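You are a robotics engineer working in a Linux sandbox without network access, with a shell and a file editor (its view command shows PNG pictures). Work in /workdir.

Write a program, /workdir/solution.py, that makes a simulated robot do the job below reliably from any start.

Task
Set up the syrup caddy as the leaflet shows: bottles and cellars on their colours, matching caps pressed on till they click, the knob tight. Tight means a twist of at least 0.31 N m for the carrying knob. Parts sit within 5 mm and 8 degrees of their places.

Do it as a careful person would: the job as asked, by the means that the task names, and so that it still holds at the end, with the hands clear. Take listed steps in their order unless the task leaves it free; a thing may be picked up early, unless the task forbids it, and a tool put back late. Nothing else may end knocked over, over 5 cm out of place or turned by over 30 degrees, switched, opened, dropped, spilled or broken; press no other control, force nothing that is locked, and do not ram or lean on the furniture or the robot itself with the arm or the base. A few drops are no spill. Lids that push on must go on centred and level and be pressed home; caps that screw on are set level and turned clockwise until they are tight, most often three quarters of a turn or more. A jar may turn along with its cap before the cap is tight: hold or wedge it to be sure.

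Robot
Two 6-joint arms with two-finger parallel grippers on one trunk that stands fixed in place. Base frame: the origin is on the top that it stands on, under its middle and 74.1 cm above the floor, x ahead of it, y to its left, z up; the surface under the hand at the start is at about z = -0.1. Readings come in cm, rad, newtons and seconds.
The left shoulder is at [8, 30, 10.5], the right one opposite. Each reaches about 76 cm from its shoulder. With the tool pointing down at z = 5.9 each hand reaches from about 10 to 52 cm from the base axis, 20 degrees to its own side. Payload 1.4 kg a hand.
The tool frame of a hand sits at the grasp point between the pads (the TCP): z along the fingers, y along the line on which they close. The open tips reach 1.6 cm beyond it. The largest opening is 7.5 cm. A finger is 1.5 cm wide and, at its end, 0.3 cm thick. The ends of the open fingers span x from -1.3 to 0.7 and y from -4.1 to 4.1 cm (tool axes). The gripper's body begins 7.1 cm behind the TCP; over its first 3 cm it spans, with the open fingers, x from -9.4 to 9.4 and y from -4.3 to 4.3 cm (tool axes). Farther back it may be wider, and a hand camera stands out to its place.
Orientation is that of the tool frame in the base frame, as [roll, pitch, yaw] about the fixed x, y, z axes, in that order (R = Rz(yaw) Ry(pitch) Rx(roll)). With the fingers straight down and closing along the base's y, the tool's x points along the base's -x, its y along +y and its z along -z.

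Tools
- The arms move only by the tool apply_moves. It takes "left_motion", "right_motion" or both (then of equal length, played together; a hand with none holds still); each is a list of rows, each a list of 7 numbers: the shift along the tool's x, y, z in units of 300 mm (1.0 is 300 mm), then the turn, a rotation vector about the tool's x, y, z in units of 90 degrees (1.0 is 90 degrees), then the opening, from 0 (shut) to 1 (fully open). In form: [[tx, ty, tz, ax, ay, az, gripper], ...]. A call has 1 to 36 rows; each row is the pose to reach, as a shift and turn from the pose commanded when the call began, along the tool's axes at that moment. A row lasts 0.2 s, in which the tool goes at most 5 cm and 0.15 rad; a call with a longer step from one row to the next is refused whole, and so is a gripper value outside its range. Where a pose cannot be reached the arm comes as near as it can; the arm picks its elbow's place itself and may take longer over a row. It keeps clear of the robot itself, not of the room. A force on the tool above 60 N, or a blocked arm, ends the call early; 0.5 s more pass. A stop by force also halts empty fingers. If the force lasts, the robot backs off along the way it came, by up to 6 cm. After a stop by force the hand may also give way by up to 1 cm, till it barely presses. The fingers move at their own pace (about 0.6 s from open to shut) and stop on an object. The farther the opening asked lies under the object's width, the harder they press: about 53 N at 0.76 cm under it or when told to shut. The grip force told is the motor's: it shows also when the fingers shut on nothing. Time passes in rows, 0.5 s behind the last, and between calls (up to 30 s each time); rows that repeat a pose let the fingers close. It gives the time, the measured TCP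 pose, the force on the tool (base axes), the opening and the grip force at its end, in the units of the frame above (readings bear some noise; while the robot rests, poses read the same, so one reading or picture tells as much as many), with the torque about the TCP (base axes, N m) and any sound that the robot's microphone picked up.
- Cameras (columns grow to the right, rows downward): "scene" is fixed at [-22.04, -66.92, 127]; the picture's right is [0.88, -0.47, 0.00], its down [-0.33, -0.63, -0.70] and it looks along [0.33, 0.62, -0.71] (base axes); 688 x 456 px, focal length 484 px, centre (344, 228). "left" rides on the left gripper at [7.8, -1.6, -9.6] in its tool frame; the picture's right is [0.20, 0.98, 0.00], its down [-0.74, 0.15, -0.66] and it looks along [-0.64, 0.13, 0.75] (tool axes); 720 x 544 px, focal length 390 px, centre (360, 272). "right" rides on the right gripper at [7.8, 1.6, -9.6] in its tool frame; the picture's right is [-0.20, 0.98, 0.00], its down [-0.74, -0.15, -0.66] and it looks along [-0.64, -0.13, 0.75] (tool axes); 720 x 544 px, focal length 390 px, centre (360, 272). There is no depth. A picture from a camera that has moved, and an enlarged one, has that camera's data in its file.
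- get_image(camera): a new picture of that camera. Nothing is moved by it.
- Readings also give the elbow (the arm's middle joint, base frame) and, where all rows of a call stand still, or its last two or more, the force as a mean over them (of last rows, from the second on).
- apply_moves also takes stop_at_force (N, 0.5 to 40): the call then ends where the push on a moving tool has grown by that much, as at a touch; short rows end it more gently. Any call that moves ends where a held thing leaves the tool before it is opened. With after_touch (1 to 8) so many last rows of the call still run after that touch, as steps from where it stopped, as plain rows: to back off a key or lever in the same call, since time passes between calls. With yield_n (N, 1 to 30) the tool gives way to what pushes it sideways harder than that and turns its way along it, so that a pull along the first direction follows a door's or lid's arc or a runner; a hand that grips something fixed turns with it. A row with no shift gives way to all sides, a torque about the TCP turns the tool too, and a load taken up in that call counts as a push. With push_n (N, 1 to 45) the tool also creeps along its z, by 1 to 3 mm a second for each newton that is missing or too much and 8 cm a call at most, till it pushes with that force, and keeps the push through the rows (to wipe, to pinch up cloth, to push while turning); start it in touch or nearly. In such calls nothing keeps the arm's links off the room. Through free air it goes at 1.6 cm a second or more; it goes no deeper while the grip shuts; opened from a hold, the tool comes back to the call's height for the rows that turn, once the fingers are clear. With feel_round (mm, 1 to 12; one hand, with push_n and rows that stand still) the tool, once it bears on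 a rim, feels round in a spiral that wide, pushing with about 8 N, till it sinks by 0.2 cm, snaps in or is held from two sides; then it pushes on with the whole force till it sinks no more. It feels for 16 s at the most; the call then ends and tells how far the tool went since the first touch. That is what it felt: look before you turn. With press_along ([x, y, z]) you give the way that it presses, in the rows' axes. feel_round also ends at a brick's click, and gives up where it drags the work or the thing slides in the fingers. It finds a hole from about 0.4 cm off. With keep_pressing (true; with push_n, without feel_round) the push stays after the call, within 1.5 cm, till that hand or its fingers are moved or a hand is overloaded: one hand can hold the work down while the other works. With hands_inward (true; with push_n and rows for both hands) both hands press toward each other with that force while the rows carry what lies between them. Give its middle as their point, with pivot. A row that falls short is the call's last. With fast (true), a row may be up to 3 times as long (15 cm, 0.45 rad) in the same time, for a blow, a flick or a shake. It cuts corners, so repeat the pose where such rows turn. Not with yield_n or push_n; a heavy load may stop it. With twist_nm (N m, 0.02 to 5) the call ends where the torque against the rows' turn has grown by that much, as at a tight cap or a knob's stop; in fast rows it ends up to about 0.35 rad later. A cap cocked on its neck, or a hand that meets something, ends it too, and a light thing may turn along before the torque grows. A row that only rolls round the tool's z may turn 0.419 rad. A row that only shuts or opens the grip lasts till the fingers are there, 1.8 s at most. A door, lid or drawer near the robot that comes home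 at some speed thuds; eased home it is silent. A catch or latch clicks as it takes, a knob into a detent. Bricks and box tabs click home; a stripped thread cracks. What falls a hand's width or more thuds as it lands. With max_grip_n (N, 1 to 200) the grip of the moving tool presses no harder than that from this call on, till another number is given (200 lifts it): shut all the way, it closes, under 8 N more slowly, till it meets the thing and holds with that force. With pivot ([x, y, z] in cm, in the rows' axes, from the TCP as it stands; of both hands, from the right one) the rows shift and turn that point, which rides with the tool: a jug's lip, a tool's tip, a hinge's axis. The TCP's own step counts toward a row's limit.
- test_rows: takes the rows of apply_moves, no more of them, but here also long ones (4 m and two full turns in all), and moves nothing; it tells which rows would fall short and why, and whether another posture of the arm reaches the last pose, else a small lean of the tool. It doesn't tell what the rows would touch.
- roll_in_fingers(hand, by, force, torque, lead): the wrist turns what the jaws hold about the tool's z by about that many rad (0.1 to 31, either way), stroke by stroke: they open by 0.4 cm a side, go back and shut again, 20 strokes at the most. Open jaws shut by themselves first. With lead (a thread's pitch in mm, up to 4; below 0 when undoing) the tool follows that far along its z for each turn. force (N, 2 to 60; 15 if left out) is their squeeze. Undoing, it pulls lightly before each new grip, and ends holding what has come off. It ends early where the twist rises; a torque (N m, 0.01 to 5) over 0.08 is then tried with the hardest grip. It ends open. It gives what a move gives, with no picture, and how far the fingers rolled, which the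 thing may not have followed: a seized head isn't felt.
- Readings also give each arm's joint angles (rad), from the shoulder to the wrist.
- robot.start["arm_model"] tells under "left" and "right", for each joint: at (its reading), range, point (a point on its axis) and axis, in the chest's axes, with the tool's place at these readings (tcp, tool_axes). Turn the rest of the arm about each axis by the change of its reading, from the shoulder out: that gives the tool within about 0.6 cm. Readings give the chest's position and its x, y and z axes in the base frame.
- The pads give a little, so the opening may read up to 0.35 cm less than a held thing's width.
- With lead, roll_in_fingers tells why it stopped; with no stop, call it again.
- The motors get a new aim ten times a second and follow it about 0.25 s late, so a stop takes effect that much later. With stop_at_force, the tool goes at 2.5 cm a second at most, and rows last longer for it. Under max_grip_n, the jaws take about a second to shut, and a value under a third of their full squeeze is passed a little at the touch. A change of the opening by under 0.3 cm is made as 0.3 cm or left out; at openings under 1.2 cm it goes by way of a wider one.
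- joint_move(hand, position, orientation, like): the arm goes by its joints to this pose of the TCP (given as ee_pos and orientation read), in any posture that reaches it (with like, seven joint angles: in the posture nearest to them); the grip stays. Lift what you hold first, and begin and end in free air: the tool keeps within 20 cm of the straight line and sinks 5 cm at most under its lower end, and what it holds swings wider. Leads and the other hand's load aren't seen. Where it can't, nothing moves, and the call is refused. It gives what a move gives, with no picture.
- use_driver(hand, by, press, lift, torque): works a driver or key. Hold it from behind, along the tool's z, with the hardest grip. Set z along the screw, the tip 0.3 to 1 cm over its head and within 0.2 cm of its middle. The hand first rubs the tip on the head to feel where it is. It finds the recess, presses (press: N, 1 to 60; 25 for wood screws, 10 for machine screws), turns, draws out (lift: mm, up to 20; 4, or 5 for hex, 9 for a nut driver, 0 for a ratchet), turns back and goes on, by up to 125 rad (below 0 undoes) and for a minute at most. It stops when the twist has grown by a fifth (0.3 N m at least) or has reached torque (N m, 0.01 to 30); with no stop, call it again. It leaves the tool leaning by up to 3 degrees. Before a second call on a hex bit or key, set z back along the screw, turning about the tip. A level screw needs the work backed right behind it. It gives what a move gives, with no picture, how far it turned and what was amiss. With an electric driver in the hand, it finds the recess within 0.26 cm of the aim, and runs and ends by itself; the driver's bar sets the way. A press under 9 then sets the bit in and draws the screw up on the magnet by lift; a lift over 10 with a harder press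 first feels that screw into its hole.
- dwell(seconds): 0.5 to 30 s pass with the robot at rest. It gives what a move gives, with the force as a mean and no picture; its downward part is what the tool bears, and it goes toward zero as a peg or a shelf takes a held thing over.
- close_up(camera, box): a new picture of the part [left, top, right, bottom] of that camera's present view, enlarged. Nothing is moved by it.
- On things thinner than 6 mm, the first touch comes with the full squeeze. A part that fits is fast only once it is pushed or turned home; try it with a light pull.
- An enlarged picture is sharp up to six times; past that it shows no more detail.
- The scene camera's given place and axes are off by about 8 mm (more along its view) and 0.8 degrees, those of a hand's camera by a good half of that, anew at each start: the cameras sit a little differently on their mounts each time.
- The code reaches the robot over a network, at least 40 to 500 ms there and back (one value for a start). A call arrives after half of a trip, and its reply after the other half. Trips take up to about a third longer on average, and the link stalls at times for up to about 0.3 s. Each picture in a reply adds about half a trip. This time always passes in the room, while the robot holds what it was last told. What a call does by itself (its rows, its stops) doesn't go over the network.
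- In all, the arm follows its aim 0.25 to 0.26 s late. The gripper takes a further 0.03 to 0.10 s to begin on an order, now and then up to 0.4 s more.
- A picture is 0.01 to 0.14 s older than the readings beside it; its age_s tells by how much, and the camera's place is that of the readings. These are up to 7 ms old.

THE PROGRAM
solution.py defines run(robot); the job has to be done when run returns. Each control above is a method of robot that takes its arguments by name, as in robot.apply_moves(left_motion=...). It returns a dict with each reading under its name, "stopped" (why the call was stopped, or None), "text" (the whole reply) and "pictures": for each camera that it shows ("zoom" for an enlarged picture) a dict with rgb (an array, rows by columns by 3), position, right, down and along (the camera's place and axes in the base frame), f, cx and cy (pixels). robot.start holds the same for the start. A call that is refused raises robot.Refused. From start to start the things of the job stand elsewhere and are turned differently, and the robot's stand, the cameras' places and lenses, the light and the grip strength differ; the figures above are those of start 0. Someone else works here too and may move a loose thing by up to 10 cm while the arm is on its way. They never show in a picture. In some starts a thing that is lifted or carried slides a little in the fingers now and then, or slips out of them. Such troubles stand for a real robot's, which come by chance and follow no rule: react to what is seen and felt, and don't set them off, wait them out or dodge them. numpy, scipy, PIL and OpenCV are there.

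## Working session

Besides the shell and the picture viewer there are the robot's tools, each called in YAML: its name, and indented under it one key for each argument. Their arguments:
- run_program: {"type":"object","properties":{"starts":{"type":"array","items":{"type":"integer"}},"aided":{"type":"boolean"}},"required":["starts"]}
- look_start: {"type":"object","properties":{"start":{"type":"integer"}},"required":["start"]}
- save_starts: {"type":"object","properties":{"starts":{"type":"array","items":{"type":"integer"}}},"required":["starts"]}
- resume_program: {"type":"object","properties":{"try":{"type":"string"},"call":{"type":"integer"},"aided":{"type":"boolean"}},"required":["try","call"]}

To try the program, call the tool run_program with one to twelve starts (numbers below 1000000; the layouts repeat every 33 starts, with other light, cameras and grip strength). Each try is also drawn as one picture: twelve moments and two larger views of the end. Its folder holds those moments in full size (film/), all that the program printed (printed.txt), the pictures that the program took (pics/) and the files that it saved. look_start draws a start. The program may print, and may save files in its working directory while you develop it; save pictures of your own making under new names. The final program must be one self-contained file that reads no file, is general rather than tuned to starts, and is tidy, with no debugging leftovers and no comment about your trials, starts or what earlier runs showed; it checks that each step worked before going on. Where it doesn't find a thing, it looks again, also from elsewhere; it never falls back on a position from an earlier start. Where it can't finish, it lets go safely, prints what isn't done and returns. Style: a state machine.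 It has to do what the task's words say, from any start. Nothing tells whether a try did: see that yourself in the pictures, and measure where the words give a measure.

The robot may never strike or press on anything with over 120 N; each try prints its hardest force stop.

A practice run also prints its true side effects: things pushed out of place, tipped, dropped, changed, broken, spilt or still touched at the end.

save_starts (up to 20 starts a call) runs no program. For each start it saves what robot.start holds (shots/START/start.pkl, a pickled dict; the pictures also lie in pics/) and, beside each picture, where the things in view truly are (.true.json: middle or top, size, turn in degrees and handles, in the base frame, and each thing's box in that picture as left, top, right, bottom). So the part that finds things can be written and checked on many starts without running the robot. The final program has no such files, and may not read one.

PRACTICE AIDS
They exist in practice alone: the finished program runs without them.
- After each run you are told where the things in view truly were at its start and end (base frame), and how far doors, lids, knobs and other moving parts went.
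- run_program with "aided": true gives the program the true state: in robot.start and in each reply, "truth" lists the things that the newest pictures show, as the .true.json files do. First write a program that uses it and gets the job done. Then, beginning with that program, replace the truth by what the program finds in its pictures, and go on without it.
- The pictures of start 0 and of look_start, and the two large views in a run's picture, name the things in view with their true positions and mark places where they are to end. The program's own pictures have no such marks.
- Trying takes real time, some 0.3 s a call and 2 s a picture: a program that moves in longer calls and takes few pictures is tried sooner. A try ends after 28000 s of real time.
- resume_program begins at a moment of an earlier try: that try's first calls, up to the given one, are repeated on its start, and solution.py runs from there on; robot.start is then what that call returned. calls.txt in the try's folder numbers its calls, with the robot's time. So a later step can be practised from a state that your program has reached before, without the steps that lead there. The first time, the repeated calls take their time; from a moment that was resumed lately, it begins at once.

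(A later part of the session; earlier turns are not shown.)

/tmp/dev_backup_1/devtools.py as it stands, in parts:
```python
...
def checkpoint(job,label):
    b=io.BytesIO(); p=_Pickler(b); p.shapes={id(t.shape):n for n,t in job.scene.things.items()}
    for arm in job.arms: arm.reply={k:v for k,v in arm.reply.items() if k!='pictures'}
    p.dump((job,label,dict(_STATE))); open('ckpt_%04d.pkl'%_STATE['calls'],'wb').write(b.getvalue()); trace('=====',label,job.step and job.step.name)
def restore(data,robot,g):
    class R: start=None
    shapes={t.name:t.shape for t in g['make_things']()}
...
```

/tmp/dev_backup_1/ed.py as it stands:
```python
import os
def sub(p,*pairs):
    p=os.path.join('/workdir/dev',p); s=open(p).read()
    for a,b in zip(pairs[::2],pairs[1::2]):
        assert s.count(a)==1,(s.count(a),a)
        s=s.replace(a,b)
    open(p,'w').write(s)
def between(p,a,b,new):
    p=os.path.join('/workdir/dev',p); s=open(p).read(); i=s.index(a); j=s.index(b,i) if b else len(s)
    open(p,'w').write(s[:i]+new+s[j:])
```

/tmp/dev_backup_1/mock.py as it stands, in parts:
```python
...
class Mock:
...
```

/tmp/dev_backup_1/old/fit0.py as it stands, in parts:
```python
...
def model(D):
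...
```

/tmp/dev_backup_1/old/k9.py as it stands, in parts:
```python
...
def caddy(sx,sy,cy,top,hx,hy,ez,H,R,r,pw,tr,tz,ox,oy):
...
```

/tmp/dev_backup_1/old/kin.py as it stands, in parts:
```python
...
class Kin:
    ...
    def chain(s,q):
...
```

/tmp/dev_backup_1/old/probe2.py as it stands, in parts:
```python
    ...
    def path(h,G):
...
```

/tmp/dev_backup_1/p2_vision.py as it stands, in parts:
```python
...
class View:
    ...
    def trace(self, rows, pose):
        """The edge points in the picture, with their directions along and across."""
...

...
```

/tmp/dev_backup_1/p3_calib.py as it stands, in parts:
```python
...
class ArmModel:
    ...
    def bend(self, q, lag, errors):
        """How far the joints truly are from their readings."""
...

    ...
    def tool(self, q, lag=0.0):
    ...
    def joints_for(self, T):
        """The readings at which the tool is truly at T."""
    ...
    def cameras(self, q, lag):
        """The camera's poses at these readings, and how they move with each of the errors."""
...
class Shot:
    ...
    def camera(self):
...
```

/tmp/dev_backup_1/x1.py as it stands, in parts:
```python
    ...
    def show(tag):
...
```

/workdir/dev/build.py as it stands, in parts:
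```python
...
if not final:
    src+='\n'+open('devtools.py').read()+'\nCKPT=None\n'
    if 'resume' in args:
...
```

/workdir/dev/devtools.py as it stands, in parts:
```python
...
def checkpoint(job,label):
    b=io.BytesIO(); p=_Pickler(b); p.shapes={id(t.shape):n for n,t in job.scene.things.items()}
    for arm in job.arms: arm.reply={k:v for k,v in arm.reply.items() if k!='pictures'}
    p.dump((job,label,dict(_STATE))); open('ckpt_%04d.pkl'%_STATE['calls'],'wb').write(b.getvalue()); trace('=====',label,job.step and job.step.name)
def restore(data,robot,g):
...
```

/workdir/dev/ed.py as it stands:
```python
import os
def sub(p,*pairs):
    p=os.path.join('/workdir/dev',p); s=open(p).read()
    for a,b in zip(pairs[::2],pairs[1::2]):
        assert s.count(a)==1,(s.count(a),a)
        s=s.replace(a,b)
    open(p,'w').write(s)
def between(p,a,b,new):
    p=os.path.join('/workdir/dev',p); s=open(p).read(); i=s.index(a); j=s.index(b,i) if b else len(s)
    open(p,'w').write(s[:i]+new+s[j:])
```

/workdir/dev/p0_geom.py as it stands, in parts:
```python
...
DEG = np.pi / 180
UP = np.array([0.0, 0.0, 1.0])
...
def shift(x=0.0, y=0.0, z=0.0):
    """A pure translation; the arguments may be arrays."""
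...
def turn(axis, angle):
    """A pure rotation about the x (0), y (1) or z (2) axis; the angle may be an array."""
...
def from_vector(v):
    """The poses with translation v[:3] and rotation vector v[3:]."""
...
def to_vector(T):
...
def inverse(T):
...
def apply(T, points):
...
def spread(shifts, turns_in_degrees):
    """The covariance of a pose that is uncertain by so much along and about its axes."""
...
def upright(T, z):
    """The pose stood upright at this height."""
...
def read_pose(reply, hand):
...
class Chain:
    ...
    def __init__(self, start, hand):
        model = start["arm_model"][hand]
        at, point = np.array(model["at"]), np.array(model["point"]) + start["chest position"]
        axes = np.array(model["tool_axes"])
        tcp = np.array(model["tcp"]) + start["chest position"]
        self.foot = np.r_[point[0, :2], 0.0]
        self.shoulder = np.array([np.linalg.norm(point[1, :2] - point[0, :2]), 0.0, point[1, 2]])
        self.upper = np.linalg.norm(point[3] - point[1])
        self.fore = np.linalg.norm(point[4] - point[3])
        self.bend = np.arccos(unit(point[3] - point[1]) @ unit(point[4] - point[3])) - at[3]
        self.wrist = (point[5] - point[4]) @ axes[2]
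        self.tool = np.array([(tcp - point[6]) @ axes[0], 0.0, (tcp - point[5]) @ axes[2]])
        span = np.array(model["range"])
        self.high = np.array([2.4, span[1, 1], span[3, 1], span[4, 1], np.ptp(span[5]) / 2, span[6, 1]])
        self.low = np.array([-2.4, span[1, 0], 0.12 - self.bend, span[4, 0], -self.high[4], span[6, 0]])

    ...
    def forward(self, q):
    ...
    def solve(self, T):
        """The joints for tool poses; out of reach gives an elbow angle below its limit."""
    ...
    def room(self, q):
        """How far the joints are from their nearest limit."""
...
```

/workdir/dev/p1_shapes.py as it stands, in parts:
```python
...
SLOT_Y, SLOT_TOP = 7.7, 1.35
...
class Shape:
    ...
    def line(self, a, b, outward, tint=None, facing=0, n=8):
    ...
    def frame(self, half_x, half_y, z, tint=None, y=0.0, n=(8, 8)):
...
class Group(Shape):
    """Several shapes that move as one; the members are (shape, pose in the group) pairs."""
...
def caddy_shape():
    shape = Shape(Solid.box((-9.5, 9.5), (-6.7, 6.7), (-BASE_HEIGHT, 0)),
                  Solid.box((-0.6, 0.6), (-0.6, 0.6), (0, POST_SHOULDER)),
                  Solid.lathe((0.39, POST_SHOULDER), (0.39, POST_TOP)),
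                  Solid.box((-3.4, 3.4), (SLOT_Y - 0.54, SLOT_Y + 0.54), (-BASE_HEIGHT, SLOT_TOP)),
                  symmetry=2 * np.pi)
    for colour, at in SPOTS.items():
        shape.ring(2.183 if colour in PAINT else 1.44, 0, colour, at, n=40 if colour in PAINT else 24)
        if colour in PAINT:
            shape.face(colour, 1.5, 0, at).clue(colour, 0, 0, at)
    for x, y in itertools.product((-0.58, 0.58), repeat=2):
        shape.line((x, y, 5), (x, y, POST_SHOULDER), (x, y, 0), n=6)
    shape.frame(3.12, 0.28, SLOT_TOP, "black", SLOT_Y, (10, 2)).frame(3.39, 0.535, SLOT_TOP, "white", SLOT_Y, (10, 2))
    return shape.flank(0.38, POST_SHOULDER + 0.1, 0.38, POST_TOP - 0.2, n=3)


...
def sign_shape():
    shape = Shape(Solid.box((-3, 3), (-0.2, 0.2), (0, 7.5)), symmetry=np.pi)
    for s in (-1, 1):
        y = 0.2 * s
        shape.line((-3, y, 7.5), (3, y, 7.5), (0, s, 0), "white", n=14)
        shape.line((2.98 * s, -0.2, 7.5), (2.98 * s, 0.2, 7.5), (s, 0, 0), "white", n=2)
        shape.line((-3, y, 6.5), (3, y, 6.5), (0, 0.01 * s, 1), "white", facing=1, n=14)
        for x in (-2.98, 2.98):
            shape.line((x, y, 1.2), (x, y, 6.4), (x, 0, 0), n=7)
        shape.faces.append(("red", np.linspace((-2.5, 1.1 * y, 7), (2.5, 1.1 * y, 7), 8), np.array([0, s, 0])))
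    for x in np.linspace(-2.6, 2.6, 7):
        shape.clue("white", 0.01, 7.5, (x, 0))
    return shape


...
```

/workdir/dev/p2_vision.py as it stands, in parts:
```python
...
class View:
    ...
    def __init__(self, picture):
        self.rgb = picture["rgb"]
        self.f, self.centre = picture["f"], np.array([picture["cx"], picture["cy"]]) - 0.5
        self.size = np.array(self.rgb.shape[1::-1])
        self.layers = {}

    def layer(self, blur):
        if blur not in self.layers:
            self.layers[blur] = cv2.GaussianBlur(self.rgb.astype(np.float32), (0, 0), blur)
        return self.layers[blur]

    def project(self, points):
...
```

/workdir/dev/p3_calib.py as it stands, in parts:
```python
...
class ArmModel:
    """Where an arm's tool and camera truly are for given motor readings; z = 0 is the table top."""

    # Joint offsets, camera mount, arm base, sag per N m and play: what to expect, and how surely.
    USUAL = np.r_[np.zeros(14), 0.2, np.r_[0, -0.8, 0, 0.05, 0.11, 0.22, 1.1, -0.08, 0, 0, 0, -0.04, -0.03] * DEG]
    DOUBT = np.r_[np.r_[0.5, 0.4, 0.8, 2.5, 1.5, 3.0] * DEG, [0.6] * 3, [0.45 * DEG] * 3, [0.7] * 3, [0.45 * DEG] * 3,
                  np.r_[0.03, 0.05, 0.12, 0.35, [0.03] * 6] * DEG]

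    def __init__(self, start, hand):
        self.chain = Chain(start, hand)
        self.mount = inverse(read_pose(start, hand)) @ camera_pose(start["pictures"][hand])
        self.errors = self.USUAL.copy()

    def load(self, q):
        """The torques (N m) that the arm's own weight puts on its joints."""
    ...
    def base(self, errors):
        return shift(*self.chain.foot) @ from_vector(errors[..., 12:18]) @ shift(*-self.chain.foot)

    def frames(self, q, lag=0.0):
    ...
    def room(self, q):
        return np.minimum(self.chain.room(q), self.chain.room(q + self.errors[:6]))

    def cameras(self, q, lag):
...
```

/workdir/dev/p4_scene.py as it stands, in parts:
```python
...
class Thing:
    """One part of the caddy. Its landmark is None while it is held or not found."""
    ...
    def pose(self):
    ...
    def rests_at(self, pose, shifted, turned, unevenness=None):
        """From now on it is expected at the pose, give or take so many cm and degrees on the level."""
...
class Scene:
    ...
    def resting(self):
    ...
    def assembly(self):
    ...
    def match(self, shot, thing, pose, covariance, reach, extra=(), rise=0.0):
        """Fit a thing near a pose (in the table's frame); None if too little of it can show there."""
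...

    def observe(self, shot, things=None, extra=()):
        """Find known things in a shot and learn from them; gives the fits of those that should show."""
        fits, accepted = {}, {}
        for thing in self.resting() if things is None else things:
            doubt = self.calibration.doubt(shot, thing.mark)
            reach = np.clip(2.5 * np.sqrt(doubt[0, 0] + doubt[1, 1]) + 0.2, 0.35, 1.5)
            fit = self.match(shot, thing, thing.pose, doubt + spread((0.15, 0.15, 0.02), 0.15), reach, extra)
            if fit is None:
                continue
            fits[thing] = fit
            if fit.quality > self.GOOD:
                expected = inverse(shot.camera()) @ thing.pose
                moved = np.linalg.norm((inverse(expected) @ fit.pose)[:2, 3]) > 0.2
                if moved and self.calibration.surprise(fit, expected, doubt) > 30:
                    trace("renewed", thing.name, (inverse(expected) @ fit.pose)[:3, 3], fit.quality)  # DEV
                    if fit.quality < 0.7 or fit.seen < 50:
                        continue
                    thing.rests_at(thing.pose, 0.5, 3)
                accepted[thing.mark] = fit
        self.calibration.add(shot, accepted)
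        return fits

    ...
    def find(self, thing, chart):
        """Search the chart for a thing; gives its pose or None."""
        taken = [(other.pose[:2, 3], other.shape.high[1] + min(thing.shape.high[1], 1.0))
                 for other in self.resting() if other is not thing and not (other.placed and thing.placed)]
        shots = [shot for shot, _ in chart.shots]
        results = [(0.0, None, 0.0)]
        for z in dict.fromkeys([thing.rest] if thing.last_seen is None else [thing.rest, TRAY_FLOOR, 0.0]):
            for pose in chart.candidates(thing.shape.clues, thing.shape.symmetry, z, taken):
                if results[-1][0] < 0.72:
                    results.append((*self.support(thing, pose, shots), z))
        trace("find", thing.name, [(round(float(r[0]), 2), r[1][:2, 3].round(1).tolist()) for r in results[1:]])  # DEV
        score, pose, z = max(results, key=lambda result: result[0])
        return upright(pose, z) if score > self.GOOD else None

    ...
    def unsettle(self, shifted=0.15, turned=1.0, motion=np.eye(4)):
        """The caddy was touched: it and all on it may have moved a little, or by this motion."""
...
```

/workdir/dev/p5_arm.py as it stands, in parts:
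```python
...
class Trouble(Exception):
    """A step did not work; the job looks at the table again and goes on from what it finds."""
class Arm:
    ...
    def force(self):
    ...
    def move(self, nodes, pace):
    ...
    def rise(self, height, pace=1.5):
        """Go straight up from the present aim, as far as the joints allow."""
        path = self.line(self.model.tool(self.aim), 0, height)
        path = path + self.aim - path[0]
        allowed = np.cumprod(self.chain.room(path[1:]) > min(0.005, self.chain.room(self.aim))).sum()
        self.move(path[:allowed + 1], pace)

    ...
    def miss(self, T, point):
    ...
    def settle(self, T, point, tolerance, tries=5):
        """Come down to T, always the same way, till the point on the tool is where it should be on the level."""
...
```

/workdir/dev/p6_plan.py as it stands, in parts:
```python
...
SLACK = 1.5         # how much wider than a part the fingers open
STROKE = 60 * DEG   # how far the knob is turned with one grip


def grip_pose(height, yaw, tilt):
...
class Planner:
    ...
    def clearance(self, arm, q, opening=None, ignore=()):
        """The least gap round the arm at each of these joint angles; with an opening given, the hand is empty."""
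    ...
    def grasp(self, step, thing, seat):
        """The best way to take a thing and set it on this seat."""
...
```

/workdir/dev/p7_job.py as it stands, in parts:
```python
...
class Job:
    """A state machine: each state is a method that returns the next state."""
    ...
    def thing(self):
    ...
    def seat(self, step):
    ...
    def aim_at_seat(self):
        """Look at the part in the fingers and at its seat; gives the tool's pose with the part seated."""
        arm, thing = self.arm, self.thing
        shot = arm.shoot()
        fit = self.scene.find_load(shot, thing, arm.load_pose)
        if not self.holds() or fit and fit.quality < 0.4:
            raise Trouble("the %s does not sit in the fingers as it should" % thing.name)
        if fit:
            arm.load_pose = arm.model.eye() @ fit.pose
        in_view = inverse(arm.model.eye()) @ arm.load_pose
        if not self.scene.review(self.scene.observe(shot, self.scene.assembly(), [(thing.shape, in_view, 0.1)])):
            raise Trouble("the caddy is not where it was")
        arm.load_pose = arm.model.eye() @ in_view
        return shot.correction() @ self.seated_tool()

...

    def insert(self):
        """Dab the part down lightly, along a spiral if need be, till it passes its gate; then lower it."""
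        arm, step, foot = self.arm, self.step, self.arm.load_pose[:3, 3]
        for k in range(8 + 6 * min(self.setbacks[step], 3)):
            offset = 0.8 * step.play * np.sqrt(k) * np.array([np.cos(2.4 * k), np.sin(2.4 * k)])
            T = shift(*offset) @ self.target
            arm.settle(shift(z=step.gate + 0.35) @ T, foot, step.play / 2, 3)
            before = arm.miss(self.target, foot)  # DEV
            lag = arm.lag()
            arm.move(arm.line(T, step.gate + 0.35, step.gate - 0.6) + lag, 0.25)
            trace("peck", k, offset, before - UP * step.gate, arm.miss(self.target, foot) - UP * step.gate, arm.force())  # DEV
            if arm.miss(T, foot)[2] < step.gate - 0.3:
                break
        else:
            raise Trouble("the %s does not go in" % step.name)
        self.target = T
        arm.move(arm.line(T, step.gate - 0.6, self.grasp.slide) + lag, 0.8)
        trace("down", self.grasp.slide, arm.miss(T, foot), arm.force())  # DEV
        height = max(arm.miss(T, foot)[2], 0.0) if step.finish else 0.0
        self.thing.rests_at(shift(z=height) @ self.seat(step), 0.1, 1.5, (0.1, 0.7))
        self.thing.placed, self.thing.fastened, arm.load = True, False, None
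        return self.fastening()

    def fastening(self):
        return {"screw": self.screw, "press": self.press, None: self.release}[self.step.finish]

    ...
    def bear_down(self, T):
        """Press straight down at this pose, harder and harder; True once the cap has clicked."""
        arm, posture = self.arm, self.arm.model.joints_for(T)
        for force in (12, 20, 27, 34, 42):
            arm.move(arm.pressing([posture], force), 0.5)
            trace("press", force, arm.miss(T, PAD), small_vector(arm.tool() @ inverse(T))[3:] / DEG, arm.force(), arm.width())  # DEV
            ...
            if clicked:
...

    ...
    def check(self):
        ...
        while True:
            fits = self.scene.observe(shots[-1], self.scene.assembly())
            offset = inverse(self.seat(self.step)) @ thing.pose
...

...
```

```bash
cd /workdir/dev; cp -r /workdir/dev /tmp/dev_backup_2; python - <<'E'
from ed import *
sub('p0_geom.py','0.12 - self.bend','0.2 - self.bend')
sub('p1_shapes.py','''    shape.frame(3.12, 0.28, SLOT_TOP, "black", SLOT_Y, (10, 2)).frame(3.39, 0.535, SLOT_TOP, "white", SLOT_Y, (10, 2))
''','''    shape.frame(3.12, 0.28, SLOT_TOP, "black", SLOT_Y, (16, 4)).frame(3.39, 0.535, SLOT_TOP, None, SLOT_Y, (16, 5))
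''','''        shape.line((2.98 * s, -0.2, 7.5), (2.98 * s, 0.2, 7.5), (s, 0, 0), "white", n=2)
''','''        shape.line((2.98 * s, -0.2, 7.5), (2.98 * s, 0.2, 7.5), (s, 0, 0), n=3)
        shape.line((2.98 * s, -0.2, 0), (2.98 * s, 0.2, 0), (s, 0, 0), facing=1, n=3)
''','(x, 0, 0), n=7)','(x, 0, 0), n=11)')
sub('p2_vision.py','''        self.layers = {}

    def layer(self, blur):
        if blur not in self.layers:
            self.layers[blur] = cv2.GaussianBlur(self.rgb.astype(np.float32), (0, 0), blur)
        return self.layers[blur]
''','''
    @functools.lru_cache(maxsize=18)
    def layer(self, blur):
        return cv2.GaussianBlur(self.rgb.astype(np.float32), (0, 0), blur)
''')
sub('p3_calib.py','''    USUAL = np.r_[np.zeros(14), 0.2,''','''    USUAL = np.r_[np.zeros(14), 0.6,''',
'''    DOUBT = np.r_[np.r_[0.5, 0.4, 0.8, 2.5, 1.5, 3.0] * DEG, [0.6] * 3, [0.45 * DEG] * 3, [0.7] * 3, [0.45 * DEG] * 3,
                  np.r_[0.03, 0.05, 0.12, 0.35, [0.03] * 6] * DEG]''','''    DOUBT = np.r_[np.r_[0.5, 0.5, 0.8, 3.0, 1.5, 3.0] * DEG, [0.6] * 3, [0.45 * DEG] * 3,
                  0.15, 0.15, 0.6, [0.45 * DEG] * 3, np.r_[0.03, 0.05, 0.12, 0.35, [0.03] * 6] * DEG]''',
'''# Joint offsets, camera mount, arm base, sag''','''# Joint offsets, camera mount, stand, sag''',
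'''        self.errors = self.USUAL.copy()
''','''        self.home = self.chain.solve(read_pose(start, hand))
        self.errors = self.USUAL.copy()
''','''        return shift(*self.chain.foot) @ from_vector(errors[..., 12:18]) @ shift(*-self.chain.foot)
''','''        """Carries the bent arm's frames into the table's; the tool's place reads about true where it starts."""
        read, bent = (self.chain.forward(self.home + off)[..., :3, 3] for off in (0, self.bend(self.home, 0.0, errors)))
        return shift(*read) @ from_vector(errors[..., 12:18]) @ shift(*-bent.T)
''','''        return np.minimum(self.chain.room(q), self.chain.room(q + self.errors[:6]))
''','''        """How far both the readings and the true joints are from their limits."""
        true = self.chain.solve(shift(z=-self.errors[14]) @ self.tool(q))
        return np.minimum(self.chain.room(q), self.chain.room(true))
''')
sub('devtools.py',"""    p.dump((job""","""    if label=='next_step':
        for s in job.scene.calibration.shots: s.view=None
    p.dump((job""")
sub('p7_job.py','(12, 20, 27, 34, 42)','(12, 20, 27, 34, 42, 49)')
E
cat t4.py t2.py
```

```text
from mock import *
import sys
builtins.trace=lambda *a: None
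for n in map(int,sys.argv[1:]):
    r=Mock(n); j=Job(r); j.begin(); oracle(j,n); P=j.planner; P.fence(); out=[]; t0=time.time(); tr=0
    for st in STEPS:
        t=j.scene.things[st.name]; seat=j.scene.things[st.mate].pose@st.seat; tag=''.join(w[:2] for w in st.name.split())
        while t.mark:
            try: g=P.plan(st,t)
            except Trouble: out.append(tag+':NONE'); break
            a=g.arm; w=g.note.split(); s='%s:%s%s%s/%.1f'%(tag,a.hand[0].upper(),"'"*int(w[2]),w[6],-g.score)+('s%.0f'%g.slide if g.slide else '')+('RELAY' if g.relay is not None else '')
            t1=time.time()
            try:
                P.park([b for b in j.arms if b is not a][0]); a.opening=g.width+SLACK; r.r[a.hand+'_gripper_width']=a.opening; a.reply=r.reply()
                T=t.pose@g.taking; P.travel(a,a.line(T,g.clear,0)[0]); a.move(a.line(T,g.clear,0),1); r.held[a.hand]=g.width; a.shut(20); a.load,a.load_pose,t.mark,t.held=t,inverse(g.taking),None,True
                a.rise(11); T=(seat if g.relay is None else g.relay)@g.setting; L=a.line(T,st.mouth+HOVER,g.slide); P.travel(a,L[0]); a.move(L,1)
                r.held[a.hand]=0; a.open(g.width+SLACK); a.rise(max(g.clear,st.mouth-g.slide if st.slide else 0))
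            except Trouble as e: s+='!!%s'%(a.load is not None); a.load=None; r.held[a.hand]=0; a.rise(10)
            tr+=time.time()-t1
            if g.score<-1.3 or '!!' in s: out.append(s)
            if g.relay is None: break
            t.rests_at(g.relay,.1,1)
        t.rests_at(seat,.1,1); t.placed=True
    print(n,'%.0fs/%.0fs'%(time.time()-t0,tr),' '.join(out),flush=True)
from mock import *
import sys,os
def survey_state(run):
    d=rundir(run); call=[int(l[1:].split('|')[0]) for l in open(d+'/trace.txt') if '===== survey' in l][0]
    job,_=load_job(run,call)
    for k,s in enumerate(job.shots):
        raw=load_raw(run,k+1); s.view=View(raw['pic']); s.n=k+1
    return job
def compare(scene):
    P=[(t,true_of(t.name)) for t in scene.resting()]; P=[(t,p) for t,p in P if p is not None]
    A=np.array([t.pose[:2,3] for t,p in P])@[1,1j]; B=np.array([p[:2] for t,p in P])@[1,1j]; ok=abs(A-B)<2.5
    r=np.sum((B[ok]-B[ok].mean())*np.conj(A[ok]-A[ok].mean())); r/=abs(r); e=abs((A-A[ok].mean())*r+B[ok].mean()-B)
    print('   missing',[n for n,t in scene.things.items() if not t.mark],'wrong',[(t.name,round(x,2)) for (t,p),x in zip(P,e) if x>.3],'median err %.2f'%np.median(e))
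    return lambda p: (lambda z:np.array([z.real,z.imag]))((p[0]+1j*p[1]-B[ok].mean())/r+A[ok].mean())
if __name__=='__main__':
  lines=[]; builtins.trace=lambda *a: lines.append(a)
  for run in sys.argv[1:]:
    job=survey_state(run); lines.clear(); t=time.time(); job.scene.search_table([t for t in job.scene.things.values() if not t.mark],job.shots)
    print(run,'%.0fs'%(time.time()-t),' '.join('%s:%s'%(''.join(w[:3] for w in a[1].split()),'/'.join('%.2f'%x for x in sorted([r[0] for r in a[2]])[::-1][:2])) for a in lines if a[0]=='find'),[np.round(a[1]) for a in lines if a[0]=='cellars'])
    compare(job.scene)
```

```bash
cd /workdir/dev; python - <<'E'
from ed import *
sub('p5_arm.py','np.cumprod(self.chain.room(path[1:]) > min(0.005, self.chain.room(self.aim))).sum()','np.cumprod(self.model.room(path[1:]) > min(0.0, self.model.room(self.aim))).sum()')
sub('p4_scene.py','''    def observe(self, shot, things=None, extra=()):
        """Find known things in a shot and learn from them; gives the fits of those that should show."""
        fits, accepted = {}, {}
''','''    def follow(self, shot, extra=()):
        """Find the caddy and all on it as one body, so that its hidden parts keep up when it has slid; then each."""
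        old = self.caddy.pose
        whole = Thing("all", Group([(thing.shape, inverse(old) @ thing.pose) for thing in self.assembly()]))
        stayed = self.match(shot, whole, old, spread(0.03, 0.1), 0.0, extra)
        slid = self.match(shot, whole, old, spread((0.6, 0.6, 0.05), (0.15, 0.15, 3)), 1.2, extra)
        trace("follow", *[f and (f.seen, round(float(f.quality), 2), to_vector(inverse(old) @ shot.camera() @ f.pose) / np.r_[1, 1, 1, DEG, DEG, DEG]) for f in (stayed, slid)])  # DEV
        if stayed and slid and slid.seen > 100 and slid.quality > max(0.45, stayed.quality):
            motion = upright(shot.camera() @ slid.pose, 0) @ inverse(upright(old, 0))
            if np.linalg.norm(apply(motion @ old - old, whole.shape.corners), axis=1).max() > 0.3:
                trace("SLID")  # DEV
                self.unsettle(motion=motion)
        return self.observe(shot, self.assembly(), extra)

    def observe(self, shot, things=None, extra=()):
        """Find known things in a shot and learn from them; gives the fits of those that should show."""
        fits, accepted = {}, {}
''','''        taken = [(other.pose[:2, 3], other.shape.high[1] + min(thing.shape.high[1], 1.0))
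                 for other in self.resting() if other is not thing and not (other.placed and thing.placed)]
        shots = [shot for shot, _ in chart.shots]
''','''        taken = [(other.pose[:2, 3], other.shape.high[1] + min(thing.shape.high[1], 1.0)) for other in self.resting()]
        shots = [shot for shot, _ in chart.shots]
''')
sub('p7_job.py','self.scene.observe(shot, self.scene.assembly(), [(thing.shape, in_view, 0.1)])','self.scene.follow(shot, [(thing.shape, in_view, 0.1)])',
'self.scene.observe(shots[-1], self.scene.assembly())','self.scene.follow(shots[-1])')
between('p7_job.py','    def insert(self):','    def fastening(self):','''    def dab(self, seated, point):
        """Dab the part down lightly, along a spiral if need be, till this point of it has passed the gate.

        Gives the shift on the level at which it did, and by how much the joints trail their aim there."""
        arm, step = self.arm, self.step
        for k in range(8 + 6 * min(self.setbacks[step], 3)):
            aside = shift(*0.8 * step.play * np.sqrt(k) * np.array([np.cos(2.4 * k), np.sin(2.4 * k)]))
            T = aside @ seated
            arm.settle(shift(z=step.gate + 0.35) @ T, point, step.play / 2, 3)
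            before = arm.miss(seated, point)  # DEV
            lag = arm.lag()
            arm.move(arm.line(T, step.gate + 0.35, step.gate - 0.6) + lag, 0.25)
            trace("peck", k, aside[:2, 3], before - UP * step.gate, arm.miss(seated, point) - UP * step.gate, arm.force())  # DEV
            if arm.miss(T, point)[2] < step.gate - 0.3:
                return aside, lag
        raise Trouble("the %s does not go in" % step.name)

    def corner_first(self):
        """Put one corner of the sign into the slot, slide it to the slot's end and stand the sign upright there."""
        arm, step = self.arm, self.step

        def leaning(side, lean, inward):
            corner = self.target @ arm.load_pose @ shift(x=side * self.thing.shape.high[0])
            return corner @ shift(x=-side * inward) @ turn(1, side * lean) @ inverse(corner) @ self.target

        def ease(side):
            q = arm.line(leaning(side, SIGN_LEAN, 0.0), step.gate + 1, step.gate - 0.6)
            return min(self.planner.clearance(arm, q, self.grasp.width).min(), 20 * arm.model.room(q).min())

        side = max((-1, 1), key=ease)
        trace("corner", side, ease(1), ease(-1))  # DEV
        aside, lag = self.dab(leaning(side, SIGN_LEAN, 0.5), apply(arm.load_pose, (side * self.thing.shape.high[0], 0, 0)))
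        poses = leaning(side, SIGN_LEAN * np.array([1, 0.5, 0, 0]), np.array([-0.45, -0.45, -0.45, 0]))
        arm.move(arm.model.joints_for(shift(z=step.gate - 0.6) @ aside @ poses) + lag, 0.4)
        trace("stood", arm.miss(self.target, arm.load_pose[:3, 3]) - UP * step.gate, arm.force())  # DEV
        return aside, lag

    def insert(self):
        """Get the part through its gate and lower it."""
        arm, step, foot = self.arm, self.step, self.arm.load_pose[:3, 3]
        aside, lag = self.corner_first() if step.name == "sign" else self.dab(self.target, foot)
        self.target = aside @ self.target
        arm.move(arm.line(self.target, step.gate - 0.6, self.grasp.slide) + lag, 0.8)
        trace("down", self.grasp.slide, arm.miss(self.target, foot), arm.force())  # DEV
        height = max(arm.miss(self.target, foot)[2], 0.0)
        if height > self.grasp.slide + 0.9:
            raise Trouble("the %s jams on its way in" % step.name)
        self.thing.rests_at(shift(z=height * bool(step.finish)) @ self.seat(step), 0.1, 1.5, (0.1, 0.7))
        self.thing.placed, self.thing.fastened, arm.load = True, False, None
        return self.fastening()

''')
sub('p6_plan.py','''STROKE = 60 * DEG   # how far the knob is turned with one grip
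''','''STROKE = 60 * DEG   # how far the knob is turned with one grip
SIGN_LEAN = 7 * DEG
''')
E
grep -h '] down' /workdir/runs/020_*/trace.txt | sed 's/\[ */[/g; s/  */ /g' | awk '{gsub(/\]/,"",$6); print $6-$3}' | sort -g | tail -15 | tr '\n' ' '
cat > /tmp/o/b.py <<'E'
import sys; sys.path.insert(0,'/workdir/dev')
from mock import *
builtins.trace=lambda *a: None
r=Mock(3); j=Job(r); m=j.arms[0].model; m.errors[3]=.08
print(m.tool(m.home)[:3,3], read_pose(r.start,'left')[:3,3], m.room(m.home), m.cameras(m.home[None],m.home[None]*0)[1].shape, (m.joints_for(m.tool(m.home))-m.home)/DEG)
E
cd /tmp/o; python b.py
```

```text
0.29 0.3 0.3 0.32 0.32 0.34 0.37 0.67 0.72 0.73 0.73 0.73 0.73 0.85 0.97 [39.68 29.61 12.27] [39.68 29.61 11.67] 0.03732132308026914 (1, 6, 28) [-0. -0.  0.  0. -0. -0.]
```

```bash
cd /workdir/dev; python - <<'E'
from ed import *
sub('p7_job.py','if height > self.grasp.slide + 0.9:','if height > self.grasp.slide + 0.6 and not step.finish:')
sub('devtools.py',"trace('=====',label,job.step and job.step.name)","trace('=====',label,job.step and job.step.name)\n    if label in('survey','report'):\n        import resource; trace('memory',resource.getrusage(0).ru_maxrss/1024)")
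E
python build.py dev; rm -rf /workdir/runs/00[1-9]_*/pics /workdir/runs/01[0-9]_*/pics
```

```text
2106 lines
```

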